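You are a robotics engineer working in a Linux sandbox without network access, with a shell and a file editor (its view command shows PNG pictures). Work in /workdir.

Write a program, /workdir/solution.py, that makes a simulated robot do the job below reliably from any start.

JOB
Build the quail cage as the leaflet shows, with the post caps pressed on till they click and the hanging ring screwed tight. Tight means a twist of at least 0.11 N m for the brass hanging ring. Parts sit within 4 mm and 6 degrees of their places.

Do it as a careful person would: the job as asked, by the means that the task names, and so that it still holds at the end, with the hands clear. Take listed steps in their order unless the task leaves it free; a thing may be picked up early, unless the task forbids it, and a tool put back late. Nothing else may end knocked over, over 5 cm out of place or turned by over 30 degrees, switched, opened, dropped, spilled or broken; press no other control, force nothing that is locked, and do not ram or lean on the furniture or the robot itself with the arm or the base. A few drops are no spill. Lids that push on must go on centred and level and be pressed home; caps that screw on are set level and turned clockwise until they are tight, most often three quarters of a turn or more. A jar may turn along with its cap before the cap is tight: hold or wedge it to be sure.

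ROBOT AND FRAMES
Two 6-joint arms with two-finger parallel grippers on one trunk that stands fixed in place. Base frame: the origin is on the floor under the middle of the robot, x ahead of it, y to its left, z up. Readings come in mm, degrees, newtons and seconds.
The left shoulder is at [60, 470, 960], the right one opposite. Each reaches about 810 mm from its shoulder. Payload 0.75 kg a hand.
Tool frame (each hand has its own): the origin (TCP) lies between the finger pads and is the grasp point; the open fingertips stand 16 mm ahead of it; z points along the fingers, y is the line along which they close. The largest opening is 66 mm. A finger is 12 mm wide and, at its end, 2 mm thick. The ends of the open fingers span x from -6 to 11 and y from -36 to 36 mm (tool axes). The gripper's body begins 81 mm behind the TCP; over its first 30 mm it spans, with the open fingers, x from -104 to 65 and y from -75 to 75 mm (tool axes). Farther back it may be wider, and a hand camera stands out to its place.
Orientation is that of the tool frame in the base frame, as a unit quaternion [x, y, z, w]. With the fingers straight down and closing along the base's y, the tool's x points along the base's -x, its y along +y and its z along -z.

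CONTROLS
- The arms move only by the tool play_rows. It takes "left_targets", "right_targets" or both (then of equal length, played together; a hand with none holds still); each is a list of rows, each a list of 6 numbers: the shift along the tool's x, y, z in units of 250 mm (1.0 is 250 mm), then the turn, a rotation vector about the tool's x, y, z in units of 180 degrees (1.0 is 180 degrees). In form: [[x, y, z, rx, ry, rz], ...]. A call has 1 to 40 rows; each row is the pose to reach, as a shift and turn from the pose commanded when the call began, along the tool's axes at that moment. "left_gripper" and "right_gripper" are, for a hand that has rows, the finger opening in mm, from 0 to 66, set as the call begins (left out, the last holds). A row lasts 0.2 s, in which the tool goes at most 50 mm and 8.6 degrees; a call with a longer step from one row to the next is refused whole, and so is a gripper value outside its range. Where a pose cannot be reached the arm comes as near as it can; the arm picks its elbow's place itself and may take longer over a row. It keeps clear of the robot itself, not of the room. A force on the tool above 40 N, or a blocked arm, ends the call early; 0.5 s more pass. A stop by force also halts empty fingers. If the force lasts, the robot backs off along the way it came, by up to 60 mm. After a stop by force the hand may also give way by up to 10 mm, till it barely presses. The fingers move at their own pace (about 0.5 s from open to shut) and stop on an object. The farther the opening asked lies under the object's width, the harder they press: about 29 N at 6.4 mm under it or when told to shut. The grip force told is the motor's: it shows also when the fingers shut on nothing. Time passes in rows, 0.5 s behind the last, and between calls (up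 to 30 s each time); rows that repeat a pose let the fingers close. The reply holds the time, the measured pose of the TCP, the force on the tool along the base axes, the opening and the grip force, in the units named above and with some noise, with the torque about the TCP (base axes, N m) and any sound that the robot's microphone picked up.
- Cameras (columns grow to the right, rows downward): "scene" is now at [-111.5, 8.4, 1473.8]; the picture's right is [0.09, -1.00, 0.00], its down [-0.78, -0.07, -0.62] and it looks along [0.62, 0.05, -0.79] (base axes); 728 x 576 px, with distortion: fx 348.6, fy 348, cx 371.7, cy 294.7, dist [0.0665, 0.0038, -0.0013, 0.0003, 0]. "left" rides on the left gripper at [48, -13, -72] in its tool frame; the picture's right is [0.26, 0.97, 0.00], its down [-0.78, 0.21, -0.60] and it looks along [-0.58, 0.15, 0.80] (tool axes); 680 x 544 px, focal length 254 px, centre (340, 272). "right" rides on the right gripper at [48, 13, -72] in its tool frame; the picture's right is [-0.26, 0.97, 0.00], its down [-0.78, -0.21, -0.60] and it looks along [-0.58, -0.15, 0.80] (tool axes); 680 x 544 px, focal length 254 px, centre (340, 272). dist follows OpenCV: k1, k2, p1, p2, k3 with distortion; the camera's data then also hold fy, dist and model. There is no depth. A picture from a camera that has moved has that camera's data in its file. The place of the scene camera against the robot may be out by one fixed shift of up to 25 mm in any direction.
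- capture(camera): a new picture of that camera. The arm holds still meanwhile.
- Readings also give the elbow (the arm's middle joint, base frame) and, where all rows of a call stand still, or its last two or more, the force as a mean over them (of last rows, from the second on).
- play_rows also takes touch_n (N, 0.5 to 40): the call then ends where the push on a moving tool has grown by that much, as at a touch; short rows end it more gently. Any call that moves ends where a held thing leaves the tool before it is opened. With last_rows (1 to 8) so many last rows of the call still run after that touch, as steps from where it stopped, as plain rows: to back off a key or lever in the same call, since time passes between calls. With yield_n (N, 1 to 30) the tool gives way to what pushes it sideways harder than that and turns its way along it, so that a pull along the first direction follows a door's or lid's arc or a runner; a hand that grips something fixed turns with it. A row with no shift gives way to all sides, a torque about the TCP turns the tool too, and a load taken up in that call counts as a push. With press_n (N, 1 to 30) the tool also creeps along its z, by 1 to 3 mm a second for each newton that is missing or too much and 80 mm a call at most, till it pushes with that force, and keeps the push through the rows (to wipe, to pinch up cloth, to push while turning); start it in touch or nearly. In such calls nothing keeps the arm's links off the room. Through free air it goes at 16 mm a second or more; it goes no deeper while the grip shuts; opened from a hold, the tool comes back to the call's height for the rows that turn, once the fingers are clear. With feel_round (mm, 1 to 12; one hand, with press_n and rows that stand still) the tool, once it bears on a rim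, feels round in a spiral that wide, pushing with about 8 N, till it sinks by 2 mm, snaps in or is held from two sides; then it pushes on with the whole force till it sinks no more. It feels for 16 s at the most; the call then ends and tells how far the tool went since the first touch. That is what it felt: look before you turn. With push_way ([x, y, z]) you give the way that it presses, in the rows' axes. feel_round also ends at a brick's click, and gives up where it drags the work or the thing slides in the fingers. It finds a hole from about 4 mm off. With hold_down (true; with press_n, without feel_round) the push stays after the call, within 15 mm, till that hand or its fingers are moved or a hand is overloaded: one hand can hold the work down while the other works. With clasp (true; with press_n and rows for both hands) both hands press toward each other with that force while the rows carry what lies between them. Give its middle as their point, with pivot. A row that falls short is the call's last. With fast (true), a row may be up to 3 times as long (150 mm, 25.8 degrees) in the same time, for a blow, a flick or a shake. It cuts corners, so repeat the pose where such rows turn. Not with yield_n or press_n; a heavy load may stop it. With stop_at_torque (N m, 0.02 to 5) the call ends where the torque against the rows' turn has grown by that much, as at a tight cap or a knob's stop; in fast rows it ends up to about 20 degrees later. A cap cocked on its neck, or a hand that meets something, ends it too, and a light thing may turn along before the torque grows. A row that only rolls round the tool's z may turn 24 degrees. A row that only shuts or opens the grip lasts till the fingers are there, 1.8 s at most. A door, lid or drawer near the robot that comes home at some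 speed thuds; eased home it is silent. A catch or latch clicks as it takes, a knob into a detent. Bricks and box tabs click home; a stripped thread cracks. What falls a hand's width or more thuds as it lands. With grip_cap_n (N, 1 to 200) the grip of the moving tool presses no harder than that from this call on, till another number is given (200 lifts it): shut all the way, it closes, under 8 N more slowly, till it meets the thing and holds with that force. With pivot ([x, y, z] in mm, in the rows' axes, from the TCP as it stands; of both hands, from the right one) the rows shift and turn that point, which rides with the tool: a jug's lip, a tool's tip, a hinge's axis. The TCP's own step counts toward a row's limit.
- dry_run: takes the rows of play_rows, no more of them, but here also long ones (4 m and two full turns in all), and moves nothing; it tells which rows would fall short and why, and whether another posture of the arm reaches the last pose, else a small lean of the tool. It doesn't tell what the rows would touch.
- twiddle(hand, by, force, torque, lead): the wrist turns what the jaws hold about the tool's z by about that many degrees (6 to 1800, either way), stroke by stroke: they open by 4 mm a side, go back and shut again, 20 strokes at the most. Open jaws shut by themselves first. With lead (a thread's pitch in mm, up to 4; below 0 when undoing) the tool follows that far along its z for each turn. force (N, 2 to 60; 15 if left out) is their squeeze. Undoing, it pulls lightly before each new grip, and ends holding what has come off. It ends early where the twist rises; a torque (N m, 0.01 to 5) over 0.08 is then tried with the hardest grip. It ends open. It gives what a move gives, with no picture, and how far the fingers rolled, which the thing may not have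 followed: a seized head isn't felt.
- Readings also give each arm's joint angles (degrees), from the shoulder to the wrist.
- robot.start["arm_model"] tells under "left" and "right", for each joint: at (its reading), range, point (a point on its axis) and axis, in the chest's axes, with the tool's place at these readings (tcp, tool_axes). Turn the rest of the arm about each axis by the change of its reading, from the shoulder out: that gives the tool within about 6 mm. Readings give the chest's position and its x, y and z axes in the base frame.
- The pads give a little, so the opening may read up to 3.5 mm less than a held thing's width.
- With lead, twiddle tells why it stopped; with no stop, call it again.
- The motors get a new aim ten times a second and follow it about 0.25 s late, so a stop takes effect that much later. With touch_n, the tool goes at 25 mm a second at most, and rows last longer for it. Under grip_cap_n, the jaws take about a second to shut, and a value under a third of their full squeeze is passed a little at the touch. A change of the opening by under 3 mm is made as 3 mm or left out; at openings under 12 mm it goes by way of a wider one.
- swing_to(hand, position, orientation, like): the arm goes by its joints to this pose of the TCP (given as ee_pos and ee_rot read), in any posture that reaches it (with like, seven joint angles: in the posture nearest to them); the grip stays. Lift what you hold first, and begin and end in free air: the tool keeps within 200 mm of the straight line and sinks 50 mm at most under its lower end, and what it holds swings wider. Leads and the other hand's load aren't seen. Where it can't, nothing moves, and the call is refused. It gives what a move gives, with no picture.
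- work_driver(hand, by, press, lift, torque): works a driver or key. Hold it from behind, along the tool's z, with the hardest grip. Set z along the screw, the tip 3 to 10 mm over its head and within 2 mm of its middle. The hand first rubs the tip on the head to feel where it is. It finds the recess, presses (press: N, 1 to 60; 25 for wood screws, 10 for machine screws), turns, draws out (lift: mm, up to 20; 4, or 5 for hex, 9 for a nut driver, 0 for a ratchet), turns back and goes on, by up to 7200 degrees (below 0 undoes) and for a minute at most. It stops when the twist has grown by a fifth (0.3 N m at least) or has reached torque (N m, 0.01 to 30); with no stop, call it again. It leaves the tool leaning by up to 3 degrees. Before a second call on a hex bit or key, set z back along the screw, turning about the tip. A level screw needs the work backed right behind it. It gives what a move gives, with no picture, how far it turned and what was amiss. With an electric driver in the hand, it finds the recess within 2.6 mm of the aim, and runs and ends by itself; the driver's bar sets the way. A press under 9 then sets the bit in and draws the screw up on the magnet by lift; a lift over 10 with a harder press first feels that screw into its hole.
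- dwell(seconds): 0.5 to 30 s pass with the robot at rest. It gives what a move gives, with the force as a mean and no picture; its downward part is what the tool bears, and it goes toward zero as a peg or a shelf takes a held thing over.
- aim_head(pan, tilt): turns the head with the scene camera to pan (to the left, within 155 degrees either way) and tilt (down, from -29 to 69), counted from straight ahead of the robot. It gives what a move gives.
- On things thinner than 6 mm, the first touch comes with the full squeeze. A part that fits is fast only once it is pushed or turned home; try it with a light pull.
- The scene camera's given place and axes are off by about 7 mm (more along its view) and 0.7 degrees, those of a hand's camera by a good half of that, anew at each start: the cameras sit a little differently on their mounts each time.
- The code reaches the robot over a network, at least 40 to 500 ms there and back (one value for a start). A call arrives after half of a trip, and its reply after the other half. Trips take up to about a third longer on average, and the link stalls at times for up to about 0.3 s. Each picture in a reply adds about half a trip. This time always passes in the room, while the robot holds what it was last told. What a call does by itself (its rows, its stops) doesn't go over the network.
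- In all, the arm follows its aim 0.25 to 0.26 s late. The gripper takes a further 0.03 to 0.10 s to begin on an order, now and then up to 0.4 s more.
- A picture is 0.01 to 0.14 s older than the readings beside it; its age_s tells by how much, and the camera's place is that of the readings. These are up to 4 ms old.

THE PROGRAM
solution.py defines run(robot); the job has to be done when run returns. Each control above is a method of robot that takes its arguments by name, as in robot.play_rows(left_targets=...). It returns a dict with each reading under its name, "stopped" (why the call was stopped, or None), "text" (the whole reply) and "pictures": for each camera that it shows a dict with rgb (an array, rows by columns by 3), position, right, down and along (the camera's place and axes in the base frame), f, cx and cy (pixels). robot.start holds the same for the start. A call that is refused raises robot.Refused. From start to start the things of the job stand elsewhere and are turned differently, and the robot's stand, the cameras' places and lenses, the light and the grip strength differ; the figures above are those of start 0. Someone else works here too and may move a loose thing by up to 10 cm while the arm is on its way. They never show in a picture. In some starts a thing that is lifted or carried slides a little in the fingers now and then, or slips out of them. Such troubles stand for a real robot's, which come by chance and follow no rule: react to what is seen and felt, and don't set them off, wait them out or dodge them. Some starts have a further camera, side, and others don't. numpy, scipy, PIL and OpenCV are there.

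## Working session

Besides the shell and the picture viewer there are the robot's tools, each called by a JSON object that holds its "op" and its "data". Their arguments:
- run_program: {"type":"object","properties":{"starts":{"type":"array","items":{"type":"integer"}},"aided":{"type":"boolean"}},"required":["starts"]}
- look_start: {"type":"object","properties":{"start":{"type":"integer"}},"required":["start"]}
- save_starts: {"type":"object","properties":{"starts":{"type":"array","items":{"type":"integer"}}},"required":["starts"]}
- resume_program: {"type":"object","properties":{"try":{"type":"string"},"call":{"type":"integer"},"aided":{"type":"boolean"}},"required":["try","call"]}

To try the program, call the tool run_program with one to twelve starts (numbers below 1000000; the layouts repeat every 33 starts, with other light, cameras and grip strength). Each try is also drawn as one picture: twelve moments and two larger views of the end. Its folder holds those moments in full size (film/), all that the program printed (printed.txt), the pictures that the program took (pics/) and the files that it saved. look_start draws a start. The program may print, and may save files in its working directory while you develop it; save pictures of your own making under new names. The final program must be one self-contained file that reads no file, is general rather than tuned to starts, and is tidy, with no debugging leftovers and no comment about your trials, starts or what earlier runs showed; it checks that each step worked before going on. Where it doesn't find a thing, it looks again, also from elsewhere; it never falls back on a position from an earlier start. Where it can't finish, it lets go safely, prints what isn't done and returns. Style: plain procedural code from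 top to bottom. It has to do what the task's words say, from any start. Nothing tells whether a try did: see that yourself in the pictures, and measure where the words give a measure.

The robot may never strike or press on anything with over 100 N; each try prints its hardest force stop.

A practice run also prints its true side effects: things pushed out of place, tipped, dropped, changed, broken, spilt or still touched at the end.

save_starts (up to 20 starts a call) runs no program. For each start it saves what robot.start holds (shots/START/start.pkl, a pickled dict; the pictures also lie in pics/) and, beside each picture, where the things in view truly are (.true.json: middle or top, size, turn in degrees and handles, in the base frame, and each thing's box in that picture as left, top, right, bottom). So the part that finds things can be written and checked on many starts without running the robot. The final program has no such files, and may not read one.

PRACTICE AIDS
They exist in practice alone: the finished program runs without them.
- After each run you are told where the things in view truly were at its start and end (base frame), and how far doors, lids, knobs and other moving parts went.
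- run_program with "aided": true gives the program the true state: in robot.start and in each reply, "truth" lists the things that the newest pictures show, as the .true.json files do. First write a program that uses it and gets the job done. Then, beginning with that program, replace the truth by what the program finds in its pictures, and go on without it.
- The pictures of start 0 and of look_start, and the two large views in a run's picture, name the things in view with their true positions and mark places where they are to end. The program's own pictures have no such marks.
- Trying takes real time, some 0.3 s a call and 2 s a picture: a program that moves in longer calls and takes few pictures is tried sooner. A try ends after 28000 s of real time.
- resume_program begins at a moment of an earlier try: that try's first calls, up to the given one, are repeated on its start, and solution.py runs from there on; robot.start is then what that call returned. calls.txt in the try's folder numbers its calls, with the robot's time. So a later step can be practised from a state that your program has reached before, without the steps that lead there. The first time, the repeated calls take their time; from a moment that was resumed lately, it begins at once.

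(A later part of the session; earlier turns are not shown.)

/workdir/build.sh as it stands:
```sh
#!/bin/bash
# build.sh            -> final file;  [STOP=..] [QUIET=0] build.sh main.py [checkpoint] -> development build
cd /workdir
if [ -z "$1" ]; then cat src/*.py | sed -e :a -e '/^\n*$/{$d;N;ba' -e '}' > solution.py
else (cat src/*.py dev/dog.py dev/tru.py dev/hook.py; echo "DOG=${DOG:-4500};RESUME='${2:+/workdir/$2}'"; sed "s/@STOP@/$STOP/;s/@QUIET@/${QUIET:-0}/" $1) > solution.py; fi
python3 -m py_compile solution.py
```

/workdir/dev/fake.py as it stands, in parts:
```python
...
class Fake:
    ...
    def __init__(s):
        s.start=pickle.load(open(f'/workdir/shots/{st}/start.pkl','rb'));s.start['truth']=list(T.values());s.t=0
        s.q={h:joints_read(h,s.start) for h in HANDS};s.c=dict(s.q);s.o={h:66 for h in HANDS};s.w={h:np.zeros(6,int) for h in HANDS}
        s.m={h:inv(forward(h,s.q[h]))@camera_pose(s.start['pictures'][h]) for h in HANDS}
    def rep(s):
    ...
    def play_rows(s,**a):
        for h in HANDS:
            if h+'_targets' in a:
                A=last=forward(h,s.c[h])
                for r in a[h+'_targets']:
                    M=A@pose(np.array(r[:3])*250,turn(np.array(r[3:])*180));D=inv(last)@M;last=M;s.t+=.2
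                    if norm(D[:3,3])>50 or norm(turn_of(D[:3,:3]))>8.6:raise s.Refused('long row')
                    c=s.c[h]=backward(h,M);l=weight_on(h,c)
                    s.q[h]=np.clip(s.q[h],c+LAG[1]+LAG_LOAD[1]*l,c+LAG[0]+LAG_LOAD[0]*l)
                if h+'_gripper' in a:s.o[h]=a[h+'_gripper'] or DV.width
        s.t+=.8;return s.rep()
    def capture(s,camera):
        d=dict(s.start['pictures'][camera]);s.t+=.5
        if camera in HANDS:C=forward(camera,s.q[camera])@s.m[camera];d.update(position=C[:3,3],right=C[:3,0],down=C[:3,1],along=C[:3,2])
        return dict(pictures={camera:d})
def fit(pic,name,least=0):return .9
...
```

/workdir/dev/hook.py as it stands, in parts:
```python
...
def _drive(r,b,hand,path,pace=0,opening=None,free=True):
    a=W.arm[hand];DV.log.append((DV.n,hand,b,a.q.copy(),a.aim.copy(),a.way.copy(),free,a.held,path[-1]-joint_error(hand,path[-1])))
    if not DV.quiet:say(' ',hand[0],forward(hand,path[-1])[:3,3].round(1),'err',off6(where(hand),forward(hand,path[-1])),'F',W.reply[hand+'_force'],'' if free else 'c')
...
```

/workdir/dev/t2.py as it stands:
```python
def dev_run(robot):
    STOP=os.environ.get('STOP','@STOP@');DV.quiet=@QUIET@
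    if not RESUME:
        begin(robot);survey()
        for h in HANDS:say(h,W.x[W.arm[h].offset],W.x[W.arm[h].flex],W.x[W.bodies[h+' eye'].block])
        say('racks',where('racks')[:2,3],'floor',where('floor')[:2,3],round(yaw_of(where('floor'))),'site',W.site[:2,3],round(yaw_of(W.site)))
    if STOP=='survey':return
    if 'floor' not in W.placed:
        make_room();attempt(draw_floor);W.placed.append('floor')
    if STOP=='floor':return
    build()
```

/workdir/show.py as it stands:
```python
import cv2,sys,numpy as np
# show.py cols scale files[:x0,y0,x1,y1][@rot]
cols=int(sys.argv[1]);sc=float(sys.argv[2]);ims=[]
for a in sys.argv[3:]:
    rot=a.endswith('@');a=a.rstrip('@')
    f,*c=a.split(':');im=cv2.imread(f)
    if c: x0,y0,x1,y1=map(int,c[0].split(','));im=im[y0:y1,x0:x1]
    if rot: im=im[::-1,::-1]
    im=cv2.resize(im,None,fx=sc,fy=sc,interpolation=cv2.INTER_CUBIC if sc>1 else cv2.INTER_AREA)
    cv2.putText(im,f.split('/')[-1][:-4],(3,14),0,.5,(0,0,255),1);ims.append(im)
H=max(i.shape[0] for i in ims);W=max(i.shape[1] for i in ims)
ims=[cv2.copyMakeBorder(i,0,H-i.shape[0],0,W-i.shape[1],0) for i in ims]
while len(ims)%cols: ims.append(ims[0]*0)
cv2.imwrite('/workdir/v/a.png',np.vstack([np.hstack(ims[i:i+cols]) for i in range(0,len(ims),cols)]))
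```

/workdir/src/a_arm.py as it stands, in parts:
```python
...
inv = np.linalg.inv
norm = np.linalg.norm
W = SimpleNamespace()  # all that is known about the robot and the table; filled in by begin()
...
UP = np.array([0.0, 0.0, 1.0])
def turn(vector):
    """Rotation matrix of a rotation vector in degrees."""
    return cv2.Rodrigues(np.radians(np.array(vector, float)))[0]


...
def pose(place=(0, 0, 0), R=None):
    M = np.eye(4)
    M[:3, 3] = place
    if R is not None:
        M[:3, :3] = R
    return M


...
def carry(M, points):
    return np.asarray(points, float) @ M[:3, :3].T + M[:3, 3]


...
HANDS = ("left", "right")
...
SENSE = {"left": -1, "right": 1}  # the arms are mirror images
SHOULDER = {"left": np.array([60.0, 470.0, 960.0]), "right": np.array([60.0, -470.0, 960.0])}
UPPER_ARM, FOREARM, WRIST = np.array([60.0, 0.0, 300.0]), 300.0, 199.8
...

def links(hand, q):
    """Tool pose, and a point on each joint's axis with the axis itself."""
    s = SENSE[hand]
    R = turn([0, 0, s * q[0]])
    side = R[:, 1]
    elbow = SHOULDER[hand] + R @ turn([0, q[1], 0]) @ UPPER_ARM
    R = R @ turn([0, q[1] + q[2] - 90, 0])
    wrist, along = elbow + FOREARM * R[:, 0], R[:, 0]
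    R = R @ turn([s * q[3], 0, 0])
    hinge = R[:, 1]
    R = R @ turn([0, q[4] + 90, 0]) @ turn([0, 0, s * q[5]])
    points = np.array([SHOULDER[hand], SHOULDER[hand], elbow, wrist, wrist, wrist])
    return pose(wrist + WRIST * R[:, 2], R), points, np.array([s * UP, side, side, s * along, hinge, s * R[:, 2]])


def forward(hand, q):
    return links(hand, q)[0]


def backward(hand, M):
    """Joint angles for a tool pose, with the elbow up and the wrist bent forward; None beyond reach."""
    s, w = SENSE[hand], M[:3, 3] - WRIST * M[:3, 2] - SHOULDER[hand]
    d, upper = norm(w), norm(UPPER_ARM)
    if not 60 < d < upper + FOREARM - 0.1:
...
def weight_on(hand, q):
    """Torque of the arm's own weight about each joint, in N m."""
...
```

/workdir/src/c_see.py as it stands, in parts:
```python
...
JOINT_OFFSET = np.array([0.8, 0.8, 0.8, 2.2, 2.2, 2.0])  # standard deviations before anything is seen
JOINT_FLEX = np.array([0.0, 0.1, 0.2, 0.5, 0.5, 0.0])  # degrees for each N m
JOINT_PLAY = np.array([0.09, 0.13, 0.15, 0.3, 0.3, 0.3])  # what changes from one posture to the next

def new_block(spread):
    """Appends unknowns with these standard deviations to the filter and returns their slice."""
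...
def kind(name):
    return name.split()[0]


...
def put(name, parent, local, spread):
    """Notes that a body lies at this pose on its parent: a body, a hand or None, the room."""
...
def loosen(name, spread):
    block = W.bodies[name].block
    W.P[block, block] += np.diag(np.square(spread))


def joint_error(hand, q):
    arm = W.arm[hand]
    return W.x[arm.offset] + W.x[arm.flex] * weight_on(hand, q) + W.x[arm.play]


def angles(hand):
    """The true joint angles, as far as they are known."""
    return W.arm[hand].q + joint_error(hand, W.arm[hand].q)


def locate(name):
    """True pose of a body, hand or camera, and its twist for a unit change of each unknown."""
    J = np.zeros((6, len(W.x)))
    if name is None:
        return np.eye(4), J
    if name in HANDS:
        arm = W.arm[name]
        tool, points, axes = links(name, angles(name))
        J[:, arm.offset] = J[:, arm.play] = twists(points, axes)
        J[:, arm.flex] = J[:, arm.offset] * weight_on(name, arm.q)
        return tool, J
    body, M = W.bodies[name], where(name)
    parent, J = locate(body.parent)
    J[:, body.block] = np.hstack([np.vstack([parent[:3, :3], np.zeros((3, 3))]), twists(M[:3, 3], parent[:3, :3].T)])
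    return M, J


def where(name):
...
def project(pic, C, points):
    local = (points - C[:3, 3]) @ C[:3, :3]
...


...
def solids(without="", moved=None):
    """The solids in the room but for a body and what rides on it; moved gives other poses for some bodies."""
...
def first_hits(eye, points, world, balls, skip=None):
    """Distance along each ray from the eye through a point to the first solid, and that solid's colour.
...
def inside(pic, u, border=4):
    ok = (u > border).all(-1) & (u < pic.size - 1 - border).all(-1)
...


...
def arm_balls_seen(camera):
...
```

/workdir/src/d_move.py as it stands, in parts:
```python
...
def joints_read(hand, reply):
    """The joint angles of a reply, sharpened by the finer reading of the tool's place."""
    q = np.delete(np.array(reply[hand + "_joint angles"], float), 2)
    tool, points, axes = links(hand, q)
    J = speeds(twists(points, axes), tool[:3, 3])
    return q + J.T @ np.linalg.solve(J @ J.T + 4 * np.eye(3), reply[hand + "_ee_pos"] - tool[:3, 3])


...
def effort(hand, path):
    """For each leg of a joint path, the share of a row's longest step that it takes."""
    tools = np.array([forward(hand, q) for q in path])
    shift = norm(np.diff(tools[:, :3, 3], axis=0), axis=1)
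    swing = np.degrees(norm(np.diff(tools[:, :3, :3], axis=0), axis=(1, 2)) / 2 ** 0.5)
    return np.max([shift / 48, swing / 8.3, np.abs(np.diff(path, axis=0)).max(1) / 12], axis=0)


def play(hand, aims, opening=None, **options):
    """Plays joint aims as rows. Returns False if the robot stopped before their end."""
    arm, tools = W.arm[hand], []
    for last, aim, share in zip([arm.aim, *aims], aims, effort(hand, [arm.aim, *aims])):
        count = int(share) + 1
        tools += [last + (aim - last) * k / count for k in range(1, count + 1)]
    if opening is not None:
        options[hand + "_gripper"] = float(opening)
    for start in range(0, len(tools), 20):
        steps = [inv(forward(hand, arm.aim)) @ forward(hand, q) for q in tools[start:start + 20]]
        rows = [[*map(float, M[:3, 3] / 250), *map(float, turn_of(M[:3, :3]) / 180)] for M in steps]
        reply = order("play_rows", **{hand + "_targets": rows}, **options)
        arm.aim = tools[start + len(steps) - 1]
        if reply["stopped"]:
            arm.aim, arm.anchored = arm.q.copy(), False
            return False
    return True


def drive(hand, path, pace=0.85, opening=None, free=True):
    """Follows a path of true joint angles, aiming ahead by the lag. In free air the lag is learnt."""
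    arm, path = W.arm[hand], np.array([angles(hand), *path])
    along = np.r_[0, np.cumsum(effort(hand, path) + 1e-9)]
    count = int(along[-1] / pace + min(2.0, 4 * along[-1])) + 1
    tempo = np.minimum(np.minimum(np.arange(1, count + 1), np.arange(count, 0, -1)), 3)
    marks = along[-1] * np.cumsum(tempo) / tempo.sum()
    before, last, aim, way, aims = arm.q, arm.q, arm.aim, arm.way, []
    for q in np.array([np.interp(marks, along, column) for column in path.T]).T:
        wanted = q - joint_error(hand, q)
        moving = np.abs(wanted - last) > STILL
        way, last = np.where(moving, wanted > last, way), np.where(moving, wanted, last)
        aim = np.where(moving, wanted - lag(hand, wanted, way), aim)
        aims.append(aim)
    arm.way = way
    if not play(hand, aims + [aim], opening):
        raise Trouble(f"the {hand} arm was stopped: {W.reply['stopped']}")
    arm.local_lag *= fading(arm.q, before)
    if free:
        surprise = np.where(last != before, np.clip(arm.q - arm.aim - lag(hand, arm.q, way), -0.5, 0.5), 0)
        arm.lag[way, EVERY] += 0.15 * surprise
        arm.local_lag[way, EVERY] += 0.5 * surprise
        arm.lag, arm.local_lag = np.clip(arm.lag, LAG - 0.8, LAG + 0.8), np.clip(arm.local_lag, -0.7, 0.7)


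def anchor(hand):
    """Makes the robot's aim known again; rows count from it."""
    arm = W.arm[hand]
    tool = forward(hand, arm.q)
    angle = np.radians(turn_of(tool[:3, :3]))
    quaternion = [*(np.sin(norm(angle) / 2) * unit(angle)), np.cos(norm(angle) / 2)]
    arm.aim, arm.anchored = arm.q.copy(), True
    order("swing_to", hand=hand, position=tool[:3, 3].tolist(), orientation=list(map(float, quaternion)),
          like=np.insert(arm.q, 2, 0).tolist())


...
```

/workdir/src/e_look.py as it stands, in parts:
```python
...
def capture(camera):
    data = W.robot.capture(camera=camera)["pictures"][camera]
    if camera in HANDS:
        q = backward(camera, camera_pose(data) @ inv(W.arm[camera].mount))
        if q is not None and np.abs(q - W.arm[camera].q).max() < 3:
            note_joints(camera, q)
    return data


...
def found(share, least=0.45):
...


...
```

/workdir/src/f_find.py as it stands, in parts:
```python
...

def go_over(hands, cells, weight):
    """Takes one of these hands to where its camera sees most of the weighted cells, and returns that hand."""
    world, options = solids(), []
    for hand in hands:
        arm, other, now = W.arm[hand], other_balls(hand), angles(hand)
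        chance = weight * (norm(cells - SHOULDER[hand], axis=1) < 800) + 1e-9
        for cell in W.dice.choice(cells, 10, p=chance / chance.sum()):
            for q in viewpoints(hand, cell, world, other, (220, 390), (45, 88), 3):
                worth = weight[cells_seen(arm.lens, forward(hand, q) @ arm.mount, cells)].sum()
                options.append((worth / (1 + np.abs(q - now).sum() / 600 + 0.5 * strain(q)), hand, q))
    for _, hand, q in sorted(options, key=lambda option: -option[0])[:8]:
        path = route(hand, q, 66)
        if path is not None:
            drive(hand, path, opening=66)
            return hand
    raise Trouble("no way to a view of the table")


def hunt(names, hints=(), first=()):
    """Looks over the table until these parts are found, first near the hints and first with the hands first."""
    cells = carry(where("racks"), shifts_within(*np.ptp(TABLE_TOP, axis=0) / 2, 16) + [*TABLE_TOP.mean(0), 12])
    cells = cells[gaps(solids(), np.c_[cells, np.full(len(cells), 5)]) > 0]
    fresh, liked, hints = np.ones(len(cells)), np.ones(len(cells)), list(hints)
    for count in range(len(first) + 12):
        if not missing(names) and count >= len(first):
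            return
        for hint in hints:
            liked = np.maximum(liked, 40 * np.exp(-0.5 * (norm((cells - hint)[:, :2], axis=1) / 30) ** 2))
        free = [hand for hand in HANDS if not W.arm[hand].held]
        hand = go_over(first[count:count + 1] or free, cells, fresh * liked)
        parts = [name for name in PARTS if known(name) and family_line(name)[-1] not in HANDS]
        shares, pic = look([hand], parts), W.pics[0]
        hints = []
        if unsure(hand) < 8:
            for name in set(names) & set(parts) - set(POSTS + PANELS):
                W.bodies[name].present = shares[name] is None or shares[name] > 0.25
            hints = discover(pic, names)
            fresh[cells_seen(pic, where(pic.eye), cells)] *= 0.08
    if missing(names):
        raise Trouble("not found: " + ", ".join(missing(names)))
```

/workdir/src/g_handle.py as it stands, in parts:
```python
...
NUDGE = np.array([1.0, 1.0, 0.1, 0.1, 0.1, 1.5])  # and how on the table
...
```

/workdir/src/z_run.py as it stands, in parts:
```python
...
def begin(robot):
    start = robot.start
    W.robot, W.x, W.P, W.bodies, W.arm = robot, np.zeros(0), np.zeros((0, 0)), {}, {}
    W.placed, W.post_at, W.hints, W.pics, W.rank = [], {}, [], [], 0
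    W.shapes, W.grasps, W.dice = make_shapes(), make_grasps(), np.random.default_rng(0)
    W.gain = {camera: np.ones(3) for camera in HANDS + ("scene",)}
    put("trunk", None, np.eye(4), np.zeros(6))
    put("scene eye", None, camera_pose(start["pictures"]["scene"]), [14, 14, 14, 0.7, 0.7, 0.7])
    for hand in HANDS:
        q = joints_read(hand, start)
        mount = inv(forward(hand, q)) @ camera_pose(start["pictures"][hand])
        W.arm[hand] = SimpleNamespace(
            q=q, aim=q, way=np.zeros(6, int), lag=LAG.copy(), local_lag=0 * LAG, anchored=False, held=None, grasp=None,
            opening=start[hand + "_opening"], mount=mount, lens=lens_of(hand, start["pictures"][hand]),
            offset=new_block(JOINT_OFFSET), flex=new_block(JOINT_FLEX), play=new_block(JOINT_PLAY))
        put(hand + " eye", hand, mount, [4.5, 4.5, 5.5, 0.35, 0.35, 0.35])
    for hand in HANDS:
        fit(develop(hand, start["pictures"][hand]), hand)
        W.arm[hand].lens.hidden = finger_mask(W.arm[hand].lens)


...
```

```bash
cd /workdir; python3 - <<'E'
import re
def sub(f,a,b,n=1):
    s=open(f).read();assert s.count(a)>=1,(f,a);assert n==0 or s.count(a)==n,(f,a,s.count(a));open(f,'w').write(s.replace(a,b))
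f='src/a_arm.py'
sub(f,'''def links(hand, q):
    """Tool pose, and a point on each joint's axis with the axis itself."""
    s = SENSE[hand]
    R = turn([0, 0, s * q[0]])
    side = R[:, 1]
    elbow = SHOULDER[hand] + R @ turn([0, q[1], 0]) @ UPPER_ARM
''','''def base_of(hand, true):
    """The pose of an arm's shoulder: the true one, or the one that the robot reckons with."""
    return where(hand + " base") if true else pose(SHOULDER[hand])


def links(hand, q, true=True):
    """Tool pose, and a point on each joint's axis with the axis itself."""
    s, base = SENSE[hand], base_of(hand, true)
    shoulder, R = base[:3, 3], base[:3, :3] @ turn([0, 0, s * q[0]])
    side = R[:, 1]
    elbow = shoulder + R @ turn([0, q[1], 0]) @ UPPER_ARM
''')
sub(f,'''    points = np.array([SHOULDER[hand], SHOULDER[hand], elbow, wrist, wrist, wrist])
    return pose(wrist + WRIST * R[:, 2], R), points, np.array([s * UP, side, side, s * along, hinge, s * R[:, 2]])


def forward(hand, q):
    return links(hand, q)[0]


def backward(hand, M):
    """Joint angles for a tool pose, with the elbow up and the wrist bent forward; None beyond reach."""
    s, w = SENSE[hand], M[:3, 3] - WRIST * M[:3, 2] - SHOULDER[hand]
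''','''    return (pose(wrist + WRIST * R[:, 2], R), np.array([shoulder, shoulder, elbow, wrist, wrist, wrist]),
            np.array([s * base[:3, 2], side, side, s * along, hinge, s * R[:, 2]]))


def forward(hand, q, true=True):
    return links(hand, q, true)[0]


def backward(hand, M, true=True):
    """Joint angles for a tool pose, with the elbow up and the wrist bent forward; None beyond reach."""
    M = inv(base_of(hand, true)) @ M
    s, w = SENSE[hand], M[:3, 3] - WRIST * M[:3, 2]
''')
sub(f,"tool, points, axes = links(hand, q)\n    middles","tool, points, axes = links(hand, q, False)\n    middles")
f='src/c_see.py'
sub(f,'''JOINT_FLEX = np.array([0.0, 0.1, 0.2, 0.5, 0.5, 0.0])  # degrees for each N m
JOINT_PLAY = np.array([0.09, 0.13, 0.15, 0.3, 0.3, 0.3])''','''JOINT_PLAY = np.array([0.14, 0.14, 0.16, 0.22, 0.3, 0.22])''')
sub(f,'''def joint_error(hand, q):
    arm = W.arm[hand]
    return W.x[arm.offset] + W.x[arm.flex] * weight_on(hand, q) + W.x[arm.play]
''','''def joint_error(hand):
    return W.x[W.arm[hand].offset] + W.x[W.arm[hand].play]
''')
sub(f,"joint_error(hand, W.arm[hand].q)","joint_error(hand)")
sub(f,'''    J = np.zeros((6, len(W.x)))
    if name is None:
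        return np.eye(4), J
    if name in HANDS:
        arm = W.arm[name]
''','''    if name is None:
        return np.eye(4), np.zeros((6, len(W.x)))
    if name in HANDS:
        arm, J = W.arm[name], locate(name + " base")[1]
''')
sub(f,"        J[:, arm.flex] = J[:, arm.offset] * weight_on(name, arm.q)\n","")
f='src/d_move.py'
sub(f,"tool, points, axes = links(hand, q)","tool, points, axes = links(hand, q, False)")
sub(f,"np.array([forward(hand, q) for q in path])","np.array([forward(hand, q, False) for q in path])")
sub(f,"inv(forward(hand, arm.aim)) @ forward(hand, q) for","inv(forward(hand, arm.aim, False)) @ forward(hand, q, False) for")
sub(f,"joint_error(hand, q)","joint_error(hand)")
sub(f,"tool = forward(hand, arm.q)","tool = forward(hand, arm.q, False)")
sub('src/e_look.py',"@ inv(W.arm[camera].mount))","@ inv(W.arm[camera].mount), False)")
f='src/z_run.py'
sub(f,"inv(forward(hand, q)) @","inv(forward(hand, q, False)) @")
sub(f,"flex=new_block(JOINT_FLEX), play=new_block(JOINT_PLAY))\n","play=new_block(JOINT_PLAY))\n        put(hand + \" base\", None, pose(SHOULDER[hand]), [4.5, 4.5, 4, 0.35, 0.35, 0])\n")
sub('src/f_find.py','''                W.bodies[name].present = shares[name] is None or shares[name] > 0.25
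''','''                if shares[name] is not None and not found(shares[name]):
                    loosen(name, 2 * NUDGE)
                    W.bodies[name].present = found(fit(pic, name), 0.25) or not in_full_view(pic, name)
''')
sub('src/f_find.py','''def go_over(''','''def in_full_view(pic, name):
    C, hull = where(pic.eye), carry(where(name), W.shapes[kind(name)].hull)
    reach = first_hits(C[:3, 3], hull, solids(without=name), arm_balls_seen(pic.camera))[0]
    distance = norm(hull - C[:3, 3], axis=1)
    return (inside(pic, project(pic, C, hull), 15) & (reach > distance) & (distance < 380)).mean() > 0.9


def go_over(''')
sub('dev/hook.py',"joint_error(hand,path[-1])","joint_error(hand)")
sub('dev/t2.py',"W.x[W.arm[h].flex]","W.x[W.bodies[h+' base'].block]")
s=open('dev/fake.py').read()
s=s.replace("forward(h,s.q[h])","forward(h,s.q[h],False)").replace("forward(h,s.c[h])","forward(h,s.c[h],False)").replace("backward(h,M)","backward(h,M,False)").replace("forward(camera,s.q[camera])","forward(camera,s.q[camera],False)")
open('dev/fake.py','w').write(s)
E
sed -i 's/    reach = first_hits(C\[:3, 3\], hull/    clear = first_hits(C[:3, 3], hull/; s/(reach > distance) \& (distance < 380)/(clear > distance) \& (distance < 380)/' src/f_find.py
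./build.sh dev/t2.py && time python3 dev/fake.py 0; grep -c . /tmp/log.txt; tail -3 /tmp/log.txt; rm -f /tmp/*.pkl /tmp/o_*.jpg /tmp/log.txt
```

```text
[323] Trying again: the left arm finds no clear way
[325] Trying again: the left arm finds no clear way
[327] Trying again: the left arm finds no clear way
[482] FINISHED
479
[482 758s] look rl racks=90 floor=90 post0=90 post1=90 post2=90 post3=90 roof=90
[482 758s] PRINT FINISHED
[482 758s] CK end wall 20 cpu 20
real	0m20.133s
user	0m20.130s
sys	0m0.200s
```

{"op": "run_program", "data": {"starts": [0,2,6,19]}}

```text
start 0: the program ran to its end; ended at 581 s after 422 calls; force stops 0; side effects: qafas post is still touched; picture: runs/010_start0/film.png
truly, at the start (base frame, mm): cage floor middle [541.0, 92.0, 748.0], turned -9.0 degrees; yellow seed cup middle [363.0, 134.0, 749.0], turned 20.0 degrees; blue grit cup middle [298.0, 376.0, 749.0], turned -2.0 degrees; white sand dish middle [373.0, 209.0, 749.0], turned 86.0 degrees; grooved corner post middle [395.0, -90.0, 828.0], turned -90.0 degrees; grooved corner post middle [460.0, -90.0, 828.0], turned -90.0 degrees; grooved corner post middle [525.0, -90.0, 828.0], turned -90.0 degrees; grooved corner post middle [590.0, -90.0, 828.0], turned -90.0 degrees; red feeding gate middle [360.0, 350.0, 762.0], turned -90.0 degrees; teal cage door middle [420.0, 350.0, 785.0], turned -90.0 degrees; barred wall panel middle [480.0, 350.0, 808.0], turned -90.0 degrees; barred wall panel middle [540.0, 350.0, 808.0], turned -90.0 degrees; barred wall panel middle [600.0, 350.0, 808.0], turned -90.0 degrees; domed cage roof middle [563.0, -320.0, 775.0], turned -174.0 degrees; brass post cap middle [351.0, -208.0, 744.0], turned -170.0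 degrees; brass post cap middle [282.0, -237.0, 744.0], turned -149.0 degrees
truly, at the end (base frame, mm): cage floor middle [340.0, 94.0, 748.0], turned 1.0 degrees; yellow seed cup middle [304.0, 54.0, 765.0], turned -92.0 degrees; blue grit cup middle [376.0, 55.0, 765.0], turned -61.0 degrees; white sand dish middle [339.0, 128.0, 765.0], turned 133.0 degrees; grooved corner post middle [423.0, 183.0, 861.0], turned -94.0 degrees; grooved corner post middle [460.0, -90.0, 828.0], turned -90.0 degrees; grooved corner post middle [525.0, -90.0, 828.0], turned -90.0 degrees; grooved corner post middle [590.0, -90.0, 828.0], turned -90.0 degrees; red feeding gate middle [360.0, 350.0, 762.0], turned -90.0 degrees; teal cage door middle [420.0, 350.0, 785.0], turned -90.0 degrees; barred wall panel middle [480.0, 350.0, 808.0], turned -90.0 degrees; barred wall panel middle [540.0, 350.0, 808.0], turned -90.0 degrees; barred wall panel middle [600.0, 350.0, 808.0], turned -90.0 degrees; domed cage roof middle [563.0, -320.0, 775.0], turned -174.0 degrees; brass post cap middle [351.0, -208.0, 744.0], turned -170.0 degrees; brass post cap middle [282.0, -237.0, 744.0], turned -149.0 degrees
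[61] Trying again: the ring is not where it was
[282] Trying again: the post 0 does not go into its place
[331] Trying again: the post 0 does not go into its place
[380] Trying again: the post 0 does not go into its place
[422] END Trouble('the post 0 does not go into its place')

start 2: the program ran to its end; ended at 185 s after 100 calls; force stops 0; side effects: none; picture: runs/010_start2/film.png
truly, at the start (base frame, mm): cage floor middle [562.0, 17.0, 748.0], turned 88.0 degrees; yellow seed cup middle [388.0, 94.0, 749.0], turned -115.0 degrees; blue grit cup middle [307.0, -64.0, 749.0], turned -83.0 degrees; white sand dish middle [377.0, 7.0, 749.0], turned 174.0 degrees; grooved corner post middle [395.0, -190.0, 828.0], turned -90.0 degrees; grooved corner post middle [460.0, -190.0, 828.0], turned -90.0 degrees; grooved corner post middle [525.0, -190.0, 828.0], turned -90.0 degrees; grooved corner post middle [590.0, -190.0, 828.0], turned -90.0 degrees; red feeding gate middle [360.0, 250.0, 762.0], turned -90.0 degrees; teal cage door middle [420.0, 250.0, 785.0], turned -90.0 degrees; barred wall panel middle [480.0, 250.0, 808.0], turned -90.0 degrees; barred wall panel middle [540.0, 250.0, 808.0], turned -90.0 degrees; barred wall panel middle [600.0, 250.0, 808.0], turned -90.0 degrees; domed cage roof middle [519.0, -356.0, 775.0], turned 171.0 degrees; brass post cap middle [496.0, -126.0, 744.0], turned -37.0 degrees; brass post cap middle [347.0, -126.0, 744.0], turned 32.0 degrees
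truly, at the end (base frame, mm): cage floor middle [562.0, 17.0, 748.0], turned 88.0 degrees; yellow seed cup middle [299.0, 212.0, 749.0], turned -100.0 degrees; blue grit cup middle [281.0, -171.0, 749.0], turned 127.0 degrees; white sand dish middle [421.0, 411.0, 749.0], turned -39.0 degrees; grooved corner post middle [395.0, -190.0, 828.0], turned -90.0 degrees; grooved corner post middle [460.0, -190.0, 828.0], turned -90.0 degrees; grooved corner post middle [525.0, -190.0, 828.0], turned -90.0 degrees; grooved corner post middle [590.0, -190.0, 828.0], turned -90.0 degrees; red feeding gate middle [360.0, 250.0, 762.0], turned -90.0 degrees; teal cage door middle [420.0, 250.0, 785.0], turned -90.0 degrees; barred wall panel middle [480.0, 250.0, 808.0], turned -90.0 degrees; barred wall panel middle [540.0, 250.0, 808.0], turned -90.0 degrees; barred wall panel middle [600.0, 250.0, 808.0], turned -90.0 degrees; domed cage roof middle [519.0, -356.0, 775.0], turned 171.0 degrees; brass post cap middle [496.0, -126.0, 744.0], turned -37.0 degrees; brass post cap middle [347.0, -126.0, 744.0], turned 32.0 degrees
[98] Trying again: no grasp brings the cap 2 to its place
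[100] Trying again: no grasp brings the cap 2 to its place
[100] Trying again: no grasp brings the cap 2 to its place
[100] END Trouble('no grasp brings the cap 2 to its place')

start 6: the program ran to its end; ended at 132 s after 82 calls; force stops 0; side effects: none; picture: runs/010_start6/film.png
truly, at the start (base frame, mm): cage floor middle [555.0, 104.0, 748.0], turned -42.0 degrees; yellow seed cup middle [293.0, -192.0, 749.0], turned 74.0 degrees; blue grit cup middle [349.0, 186.0, 749.0], turned -172.0 degrees; white sand dish middle [360.0, 62.0, 749.0], turned -178.0 degrees; grooved corner post middle [395.0, -90.0, 828.0], turned -90.0 degrees; grooved corner post middle [460.0, -90.0, 828.0], turned -90.0 degrees; grooved corner post middle [525.0, -90.0, 828.0], turned -90.0 degrees; grooved corner post middle [590.0, -90.0, 828.0], turned -90.0 degrees; red feeding gate middle [360.0, 350.0, 762.0], turned -90.0 degrees; teal cage door middle [420.0, 350.0, 785.0], turned -90.0 degrees; barred wall panel middle [480.0, 350.0, 808.0], turned -90.0 degrees; barred wall panel middle [540.0, 350.0, 808.0], turned -90.0 degrees; barred wall panel middle [600.0, 350.0, 808.0], turned -90.0 degrees; domed cage roof middle [447.0, -352.0, 775.0], turned -171.0 degrees; brass post cap middle [636.0, -244.0, 744.0], turned -45.0 degrees; brass post cap middle [295.0, -107.0, 744.0], turned 78.0 degrees
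truly, at the end (base frame, mm): cage floor middle [555.0, 104.0, 748.0], turned -42.0 degrees; yellow seed cup middle [293.0, -192.0, 749.0], turned 74.0 degrees; blue grit cup middle [396.0, 555.0, 749.0], turned 13.0 degrees; white sand dish middle [301.0, 268.0, 749.0], turned -42.0 degrees; grooved corner post middle [395.0, -90.0, 828.0], turned -90.0 degrees; grooved corner post middle [460.0, -90.0, 828.0], turned -90.0 degrees; grooved corner post middle [525.0, -90.0, 828.0], turned -90.0 degrees; grooved corner post middle [590.0, -90.0, 828.0], turned -90.0 degrees; red feeding gate middle [360.0, 350.0, 762.0], turned -90.0 degrees; teal cage door middle [420.0, 350.0, 785.0], turned -90.0 degrees; barred wall panel middle [480.0, 350.0, 808.0], turned -90.0 degrees; barred wall panel middle [540.0, 350.0, 808.0], turned -90.0 degrees; barred wall panel middle [600.0, 350.0, 808.0], turned -90.0 degrees; domed cage roof middle [447.0, -352.0, 775.0], turned -171.0 degrees; brass post cap middle [636.0, -244.0, 744.0], turned -45.0 degrees; brass post cap middle [295.0, -107.0, 744.0], turned 78.0 degrees
[70] Trying again: the blue does not go into its place
[81] Trying again: no grasp brings the ring to its place
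[82] Trying again: no grasp brings the ring to its place
[82] Trying again: no grasp brings the ring to its place
[82] END Trouble('no grasp brings the ring to its place')

start 19: the program ran to its end; ended at 265 s after 133 calls; force stops 1, the hardest at 40 N; side effects: none; picture: runs/010_start19/film.png
truly, at the start (base frame, mm): cage floor middle [535.0, 48.0, 748.0], turned 36.0 degrees; yellow seed cup middle [309.0, 115.0, 749.0], turned -117.0 degrees; blue grit cup middle [280.0, 193.0, 749.0], turned -27.0 degrees; white sand dish middle [295.0, -44.0, 749.0], turned -38.0 degrees; grooved corner post middle [395.0, -140.0, 828.0], turned -90.0 degrees; grooved corner post middle [460.0, -140.0, 828.0], turned -90.0 degrees; grooved corner post middle [525.0, -140.0, 828.0], turned -90.0 degrees; grooved corner post middle [590.0, -140.0, 828.0], turned -90.0 degrees; red feeding gate middle [360.0, 300.0, 762.0], turned -90.0 degrees; teal cage door middle [420.0, 300.0, 785.0], turned -90.0 degrees; barred wall panel middle [480.0, 300.0, 808.0], turned -90.0 degrees; barred wall panel middle [540.0, 300.0, 808.0], turned -90.0 degrees; barred wall panel middle [600.0, 300.0, 808.0], turned -90.0 degrees; domed cage roof middle [575.0, -378.0, 775.0], turned 93.0 degrees; brass post cap middle [408.0, -269.0, 744.0], turned 9.0 degrees; brass post cap middle [277.0, -254.0, 744.0], turned 47.0 degrees
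truly, at the end (base frame, mm): cage floor middle [582.0, 72.0, 748.0], turned 29.0 degrees; yellow seed cup middle [463.0, 460.0, 749.0], turned -132.0 degrees; blue grit cup middle [406.0, 461.0, 749.0], turned 123.0 degrees; white sand dish middle [300.0, -119.0, 749.0], turned -38.0 degrees; grooved corner post middle [395.0, -140.0, 828.0], turned -90.0 degrees; grooved corner post middle [460.0, -140.0, 828.0], turned -90.0 degrees; grooved corner post middle [525.0, -140.0, 828.0], turned -90.0 degrees; grooved corner post middle [590.0, -140.0, 828.0], turned -90.0 degrees; red feeding gate middle [360.0, 300.0, 762.0], turned -90.0 degrees; teal cage door middle [420.0, 300.0, 785.0], turned -90.0 degrees; barred wall panel middle [480.0, 305.0, 808.0], turned -90.0 degrees; barred wall panel middle [540.0, 300.0, 808.0], turned -90.0 degrees; barred wall panel middle [600.0, 300.0, 808.0], turned -90.0 degrees; domed cage roof middle [575.0, -378.0, 775.0], turned 93.0 degrees; brass post cap middle [408.0, -269.0, 744.0], turned 9.0 degrees; brass post cap middle [303.0, -59.0, 744.0], turned 12.0 degrees
[112] Trying again: the fingers missed the cap 3
[116] Trying again: the cap 3 is not where it was
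[131] Trying again: the fingers missed the cap 3
[133] END Trouble('the left arm was stopped: stopped in row 4 (left hand): the force on the tool passed its limit at 40 N (the readings are from after the stop) (hand on the other arm); the commanded pose is now the measured one')
```

```bash
cd /workdir/runs/010_start0; awk -F'[][ ]' '$2>=20 && $2<=300' log.txt | cut -c1-210 | grep -v "^\[[0-9]* [0-9]*s\]   [lr] \[" | head -230
```

```text
[20 41s] look l racks=54 floor=53 dish=61
[22 43s] look l racks=62 floor=52 dish=52
[28 51s]   fingers 0 54.2 29.0
[30 53s] look l racks=64 floor=42 dish=58 dish:[-1.3  1.2  1.7  0.8  1.2  0.3]
[34 67s] look l racks=75 dish=55 dish:[ 1.8  2.9 -0.2  1.  -0.1  0.2]
[37 72s]   lowered to 0.7
[38 73s]   fingers 66 66.1 0.1
[40 76s] look l racks=71 dish=57
[40 76s] CK clear_away blue None wall 122 cpu 8
[40 76s] CK clear_away yellow None wall 122 cpu 8
[40 76s] plan yellow ('left', 0.13, 'tilt', 0, 'w', 42.0, array([ 0.,  0., 24.]), 'drop', 0)
[43 82s] look l racks=86 floor=90 yellow=68
[45 84s] look l racks=72 floor=86 yellow=77
[48 88s]   fingers 0 40.7 29.3
[50 90s] look l racks=79 floor=85 yellow=66
[53 99s] look l racks=77 yellow=61 yellow:[ 1.2  0.3 -1.9  0.3 -0.8  0.1]
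[56 104s]   lowered to 0.0
[57 105s]   fingers 55.0 55.3 0.1
[59 107s] look l racks=76 yellow=68
[59 107s] CK clear_away cap 1 None wall 174 cpu 10
[59 107s] CK clear_away cap 2 None wall 174 cpu 10
[59 107s] CK clear_away ring left wall 174 cpu 10
[59 107s] plan ring ('left', 0.93, 'tilt', 110, 'w', 23.6, array([0., 0., 7.]), 'drop', 0)
[61 113s] look l racks=79 floor=55 ring=0
[61 113s]   discover left scans
[61 113s] PRINT Trying again: the ring is not where it was
[62 115s]   fingers 55.2 55.3 0.0
[64 118s] look l racks=66 floor=64 post1=59 door=59 wall0=75 wall1=75 wall2=84 blue=48
[64 118s]   discover left ring[254. 293. 748.] scans rin52
[64 118s] CK clear_away cap 0 left wall 190 cpu 11
[64 118s] plan cap 0 ('left', 2.64, 'tilt', 104, 'w', 20.5, array([ 0.,  0., 12.]), 'drop', 0)
[66 124s] look l racks=82 floor=41 cap0=86
[68 126s] look l racks=75 floor=0 cap0=89
[71 130s]   fingers 0 20.2 29.0
[73 132s] look l racks=80 floor=45 cap0=96 cap 0:[-0.5 -0.   2.4 -0.3  0.2  0.1]
[77 144s] look l racks=81 cap0=97
[80 148s]   lowered to -0.5
[81 150s]   fingers 33.5 33.1 0.1
[83 152s] look l racks=79 cap0=77 cap 0:[-1.   4.6 -0.  -0.1  0.1 -1. ]
[83 152s] CK clear_away cap 3 right wall 246 cpu 12
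[83 152s] CK draw_floor  wall 246 cpu 12
[86 160s] look l floor=90
[89 165s]   fingers 0 29.3 25.8
[91 167s] look l floor=43
[92 170s]   fingers 45.09216244576393 45.4 0.2
[94 172s] look l racks=88 floor=33
[96 175s] look l racks=88 floor=84
[99 180s]   fingers 0 28.4 28.7
[101 183s] look l floor=19
[102 184s]   fingers 45.09216244576393 45.2 0.1
[104 186s] look l racks=87 floor=88 floor:[-2.7 -2.7  0.  -0.1  0.2 -1.3]
[106 192s] look l racks=70 floor=78 floor:[ 1.6 -0.3  0.  -0.1 -0.1  0.1]
[110 198s]   fingers 0 27.7 29.4
[112 201s] look l racks=53 floor=61 floor:[ 2.1  0.2  0.   0.   0.  -2.9]
[114 204s] look l racks=67 floor=59 floor:[ 1.5  0.6 -0.   0.   0.  -1.9]
[116 207s] look l racks=72 floor=66 floor:[ 1.8  1.1 -0.   0.   0.  -0.3]
[118 209s] look l racks=76 floor=61
[120 212s] look l racks=70 floor=65 floor:[-2.   0.9 -0.1  0.   0.   3.9]
[122 214s] look l racks=53 floor=59 floor:[-0.9 -0.1 -0.1  0.   0.   2.1]
[123 215s]   fingers 41.8 41.8 0.1
[125 217s] look l racks=81 floor=77
[125 217s] CK place dish wall 361 cpu 17
[125 217s] plan dish ('left', 1.14, 'tilt', 0, 'w', 56.0, array([ 0.,  0., 24.]), 'drop', 0)
[128 228s] look l racks=78 dish=71
[130 230s] look l racks=68 dish=56
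[133 235s]   fingers 0 54.4 29.3
[135 237s] look l racks=86 dish=50 dish:[ 1.7 -0.2  0.3 -0.1 -0.8 -0. ]
[140 249s] look lr racks=100 floor=85 dish=78
[143 251s] look lr racks=79 floor=86 dish=79
[151 261s]   lowered to -0.5
[152 263s]   fingers 66 66.1 0.1
[155 265s] look lr racks=100 floor=80 dish=87 dish:[-0.3  0.7 -2.3 -0.5  0.3 -0.1]
[155 265s] CK place blue wall 441 cpu 19
[155 265s] plan blue ('left', 0.99, 'tilt', 0, 'w', 42.0, array([ 0.,  0., 24.]), 'drop', 0)
[158 274s] look l racks=53 floor=86 blue=60 blue:[-1.   1.8  0.  -0.   0.   0. ]
[160 276s] look l racks=45 blue=43
[164 282s]   fingers 0 40.7 28.8
[166 284s] look l racks=60 blue=72
[169 289s] look lr racks=94 floor=75 blue=78
[172 292s] look lr racks=88 floor=82 blue=60
[174 295s]   lowered to 17.1
[178 298s] look lr racks=85 floor=83 blue=67
[185 306s]   lowered to 1.7
[186 308s]   fingers 55.0 54.5 0.1
[189 310s] look lr racks=90 floor=72 blue=58
[189 310s] CK place yellow wall 516 cpu 21
[189 310s] plan yellow ('left', 0.65, 'tilt', 0, 'w', 42.0, array([ 0.,  0., 24.]), 'drop', 0)
[193 322s] look l yellow=54
[195 324s] look l yellow=52
[198 330s]   fingers 0 40.3 29.2
[200 332s] look l yellow=62
[205 345s] look lr racks=91 floor=76 yellow=73
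[208 347s] look lr floor=70 yellow=71
[215 356s]   lowered to -1.0
[216 358s]   fingers 55.0 55.3 0.0
[219 360s] look lr racks=91 floor=70 yellow=96 yellow:[-0.7  0.5 -2.8 -0.5 -0.2  0.1]
[219 360s] CK place_post  wall 596 cpu 23
[219 360s] plan post 0 ('left', 0.23, 'tilt', 40, 'w', 22, array([  0.,   0., 118.]), 'drop', 0)
[224 376s] look l racks=76 floor=27 post0=67 post 0:[ 2.1 -0.8 -0.  -0.1 -0.  -0.6]
[226 378s] look l racks=76 floor=34 post0=68 post 0:[-0.7 -0.9  0.  -0.2 -0.1  1.8]
[232 386s]   fingers 0 21.2 29.3
[234 388s] look l floor=58 post0=51 post 0:[0.2 2.9 0.8 0.1 0.1 0.7]
[237 392s] look lr racks=76 floor=88 post0=57 post 0:[-0.1 -1.3 -2.4 -0.2  0.2  0.9]
[240 394s] look lr racks=74 floor=88 post0=68
[248 404s]   lowered to 12.8
[252 406s] look lr racks=70 floor=88 post0=58
[259 415s]   lowered to 12.4
[263 418s] look lr racks=79 floor=87 post0=47
[269 425s]   lowered to 12.2
[273 427s] look lr racks=70 floor=86 post0=46
[281 437s]   lowered to 12.2
[282 438s] PRINT Trying again: the post 0 does not go into its place
[284 440s] look l racks=75 floor=57 post0=38
[287 442s] look lr racks=71 floor=91 post0=70 post 0:[ 1.1  6.8 -1.1  4.4 -3.2 -0.5]
[290 444s] look lr racks=80 floor=90 post0=70
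[297 453s]   lowered to 9.4
```

```bash
cd /workdir/runs/010_start0; awk -F'[][ ]' '$2>=232 && $2<=300' log.txt | cut -c1-170; ls o_023* o_024*; cd /workdir; python3 show.py 2 0.6 runs/010_start0/o_0239.jpg runs/010_start0/o_0240.jpg runs/010_start0/o_0251.jpg runs/010_start0/o_0252.jpg
```

```text
[232 386s]   fingers 0 21.2 29.3
[233 388s]   l [392.6 -84.4 905.2] err [ 0.9 -0.1  1.2 -0.3 -0.2  0.2] F [-3.4, 2.6, -8.0] c
[234 388s] look l floor=58 post0=51 post 0:[0.2 2.9 0.8 0.1 0.1 0.7]
[235 392s]   l [422.2 187.2 923.6] err [ 0.  -0.6  0.9 -0.2 -0.2  0.1] F [11.2, -6.1, -2.9] 
[237 392s] look lr racks=76 floor=88 post0=57 post 0:[-0.1 -1.3 -2.4 -0.2  0.2  0.9]
[238 394s]   l [423.6 188.1 900.3] err [ 0.4  0.1 -0.1 -0.3  0.1 -0.2] F [3.1, -1.6, 4.8] 
[240 394s] look lr racks=74 floor=88 post0=68
[241 396s]   l [423.5 187.9 898.5] err [ 0.3  0.8 -0.5  0.2  0.3  0.3] F [9.9, -2.5, -2.9] 
[242 397s]   l [423.5 187.9 898.5] err [-0.   0.7 -0.5  0.3  0.2  0.2] F [9.8, -2.5, -3.7] 
[243 398s]   l [423.5 187.9 898.5] err [-0.6  0.2 -0.4  0.   0.1  0.2] F [9.9, -3.2, -2.2] 
[244 400s]   l [423.5 187.9 898.5] err [ 0.6 -0.7  0.4 -0.2 -0.1  0.3] F [-9.3, 5.6, 1.0] 
[245 401s]   l [423.5 187.9 896. ] err [ 0.6 -0.7  0.2 -0.1 -0.   0.2] F [0.3, 0.0, 2.8] 
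[246 402s]   l [423.5 187.9 893.5] err [ 0.3 -0.5  0.   0.   0.  -0. ] F [1.6, -0.4, 5.2] c
[247 403s]   l [423.5 187.9 891. ] err [ 0.7 -0.5  1.2 -0.1 -0.1  0. ] F [2.8, 0.1, 6.3] c
[248 404s]   l [423.5 187.9 888. ] err [ 1.2 -1.3  4.3 -0.4 -0.2  0.1] F [2.1, 0.1, 8.2] c
[248 404s]   lowered to 12.8
[249 405s]   l [423.5 187.9 905.5] err [ 2.3  0.9 -0.5  0.   0.1 -0. ] F [-0.1, 0.8, -6.4] c
[250 406s]   l [423.5 187.9 900.5] err [ 1.2 -0.5  1.  -0.1 -0.1  0. ] F [2.4, -0.9, 4.8] 
[252 406s] look lr racks=70 floor=88 post0=58
[253 408s]   l [423.6 188.4 898.7] err [-1.2 -0.6 -0.5  0.2  0.1 -0.3] F [0.8, -1.5, 2.8] 
[254 409s]   l [423.6 188.4 898.7] err [-0.4  0.3 -0.8 -0.1  0.2 -0.1] F [8.1, -4.0, -3.8] 
[255 410s]   l [423.6 188.4 898.7] err [-0.2  0.1 -0.8  0.   0.1  0.1] F [12.2, -4.1, -3.5] 
[256 412s]   l [423.6 188.4 896.2] err [ 0.3 -0.6  0.6 -0.1 -0.1  0. ] F [1.9, 0.4, 4.5] 
[257 413s]   l [423.6 188.4 893.7] err [ 0.6  0.5  0.   0.  -0.1 -0.1] F [0.1, -0.5, 1.7] c
[258 414s]   l [423.6 188.4 891.2] err [ 1.   0.4  0.8 -0.   0.   0.6] F [4.3, 0.8, 6.4] c
[259 415s]   l [423.6 188.4 888.2] err [ 0.8 -0.4  3.8 -0.3 -0.3  0.1] F [4.1, 0.8, 8.9] c
[259 415s]   lowered to 12.4
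[260 416s]   l [423.6 188.4 905.7] err [ 0.1 -0.6  0.3 -0.3 -0.   0. ] F [-1.6, 0.6, -8.1] c
[261 418s]   l [423.6 188.4 900.7] err [-1.6  0.6 -1.2  0.4 -0.1 -0.4] F [2.9, -1.4, 5.0] 
[263 418s] look lr racks=79 floor=87 post0=47
[264 419s]   l [423.4 188.8 898.9] err [-1.  -0.3 -1.2  0.3  0.1 -0.2] F [-1.0, -0.1, 3.6] 
[265 420s]   l [423.4 188.8 898.9] err [ 0.1  0.3 -1.1 -0.1  0.1  0.3] F [11.1, -3.2, -3.0] 
[266 422s]   l [423.4 188.8 896.4] err [ 0.2  0.1  0.  -0.2 -0.2 -0.3] F [0.2, 1.1, 3.3] 
[267 423s]   l [423.4 188.8 893.9] err [-0.1  0.7  0.3  0.1 -0.2 -0.2] F [2.5, -0.3, 4.1] c
[268 424s]   l [423.4 188.8 891.4] err [0.2 0.4 0.7 0.1 0.  0.1] F [0.4, 1.8, 6.1] c
[269 425s]   l [423.4 188.8 888.4] err [ 0.6 -0.2  3.7 -0.1  0.   0.3] F [-0.3, 1.3, 7.3] c
[269 425s]   lowered to 12.2
[270 426s]   l [423.4 188.8 905.9] err [ 0.9 -0.8  1.  -0.2 -0.1 -0. ] F [-2.4, 0.2, -7.8] c
[271 427s]   l [423.4 188.8 900.9] err [ 0.4 -0.7  0.8 -0.1  0.2 -0.3] F [2.6, -0.5, 4.1] 
[273 427s] look lr racks=70 floor=86 post0=46
[274 429s]   l [423.1 189.2 898.8] err [ 0.  -1.1  0.4 -0.2 -0.  -0. ] F [11.4, -5.0, -2.1] 
[275 430s]   l [423.1 189.2 898.8] err [ 1.1  1.8 -0.6 -0.1 -0.1  0.2] F [12.3, -4.8, -3.6] 
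[276 431s]   l [423.1 189.2 898.8] err [ 3.5  1.8  1.1  0.1 -0.6  0.2] F [-0.7, 0.0, -6.8] 
[277 432s]   l [423.1 189.2 898.8] err [-0.2  0.5  0.8  0.   0.1 -0.1] F [9.1, -3.9, -3.1] 
[278 434s]   l [423.1 189.2 896.3] err [-0.4 -0.5 -0.2  0.1 -0.3  0.1] F [3.9, 0.2, 3.4] 
[279 435s]   l [423.1 189.2 893.8] err [-0.2 -1.4  0.2 -0.1  0.1 -0.1] F [-9.0, 3.2, 0.9] c
[280 436s]   l [423.1 189.2 891.3] err [-0.2 -0.6  0.7 -0.1  0.2 -0. ] F [2.3, -0.7, 3.5] c
[281 437s]   l [423.1 189.2 888.3] err [ 0.2 -0.7  3.7 -0.3  0.2  0.2] F [0.0, 0.3, 8.2] c
[281 437s]   lowered to 12.2
[282 438s]   l [423.1 189.2 905.8] err [-0.2 -0.3 -0.2 -0.3  0.2 -0.2] F [-2.7, 1.2, -8.0] c
[282 438s] PRINT Trying again: the post 0 does not go into its place
[283 440s]   l [423.  188.8 930.6] err [-0.9 -1.1  0.3 -0.  -0.1  0.2] F [-0.8, 0.2, -7.5] c
[284 440s] look l racks=75 floor=57 post0=38
[285 442s]   l [423.3 189.  925.9] err [-2.4 -0.1 -0.5  0.1 -0.  -0.2] F [1.3, 0.0, 3.2] 
[287 442s] look lr racks=71 floor=91 post0=70 post 0:[ 1.1  6.8 -1.1  4.4 -3.2 -0.5]
[288 444s]   l [429.6 192.4 901. ] err [-1.4 -0.  -2.1  0.1  0.6 -0.2] F [-3.6, 0.2, 2.5] 
[290 444s] look lr racks=80 floor=90 post0=70
[291 446s]   l [430.3 192.8 899.3] err [-0.9  0.2  0.1  0.1  0.3 -0. ] F [5.6, -2.1, -3.3] 
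[292 447s]   l [430.3 192.8 899.3] err [-0.1  0.1  0.7 -0.  -0.   0. ] F [-0.8, 0.1, 3.2] 
[293 448s]   l [430.3 192.8 896.8] err [ 0.2  0.1  0.3 -0.   0.1  0.1] F [0.8, -0.3, 3.6] 
[294 450s]   l [430.3 192.8 894.3] err [ 0.8 -0.3  0.3 -0.2 -0.1 -0.1] F [1.0, 0.4, 4.7] c
[295 451s]   l [430.3 192.8 891.8] err [ 1.2 -0.1  0.5 -0.  -0.2 -0.1] F [2.9, -0.3, 4.0] c
[296 452s]   l [430.3 192.8 888.8] err [ 0.7 -1.2  2.  -0.1 -0.   0. ] F [1.6, 0.0, 5.7] c
[297 453s]   l [430.8 191.8 884.3] err [ 0.3 -1.2  5.2 -0.5  0.   0.1] F [1.2, 1.2, 8.3] c
[297 453s]   lowered to 9.4
[298 455s]   l [430.3 192.8 906.3] err [ 0.6 -0.2  0.2 -0.3 -0.1  0. ] F [0.4, -0.7, -6.9] c
[299 456s]   l [430.3 192.8 901.3] err [-0.3  1.3 -1.8  0.6 -0.1 -0.7] F [-2.4, 1.6, 2.8] 
o_0234.jpg
o_0236.jpg
o_0237.jpg
o_0239.jpg
o_0240.jpg
```

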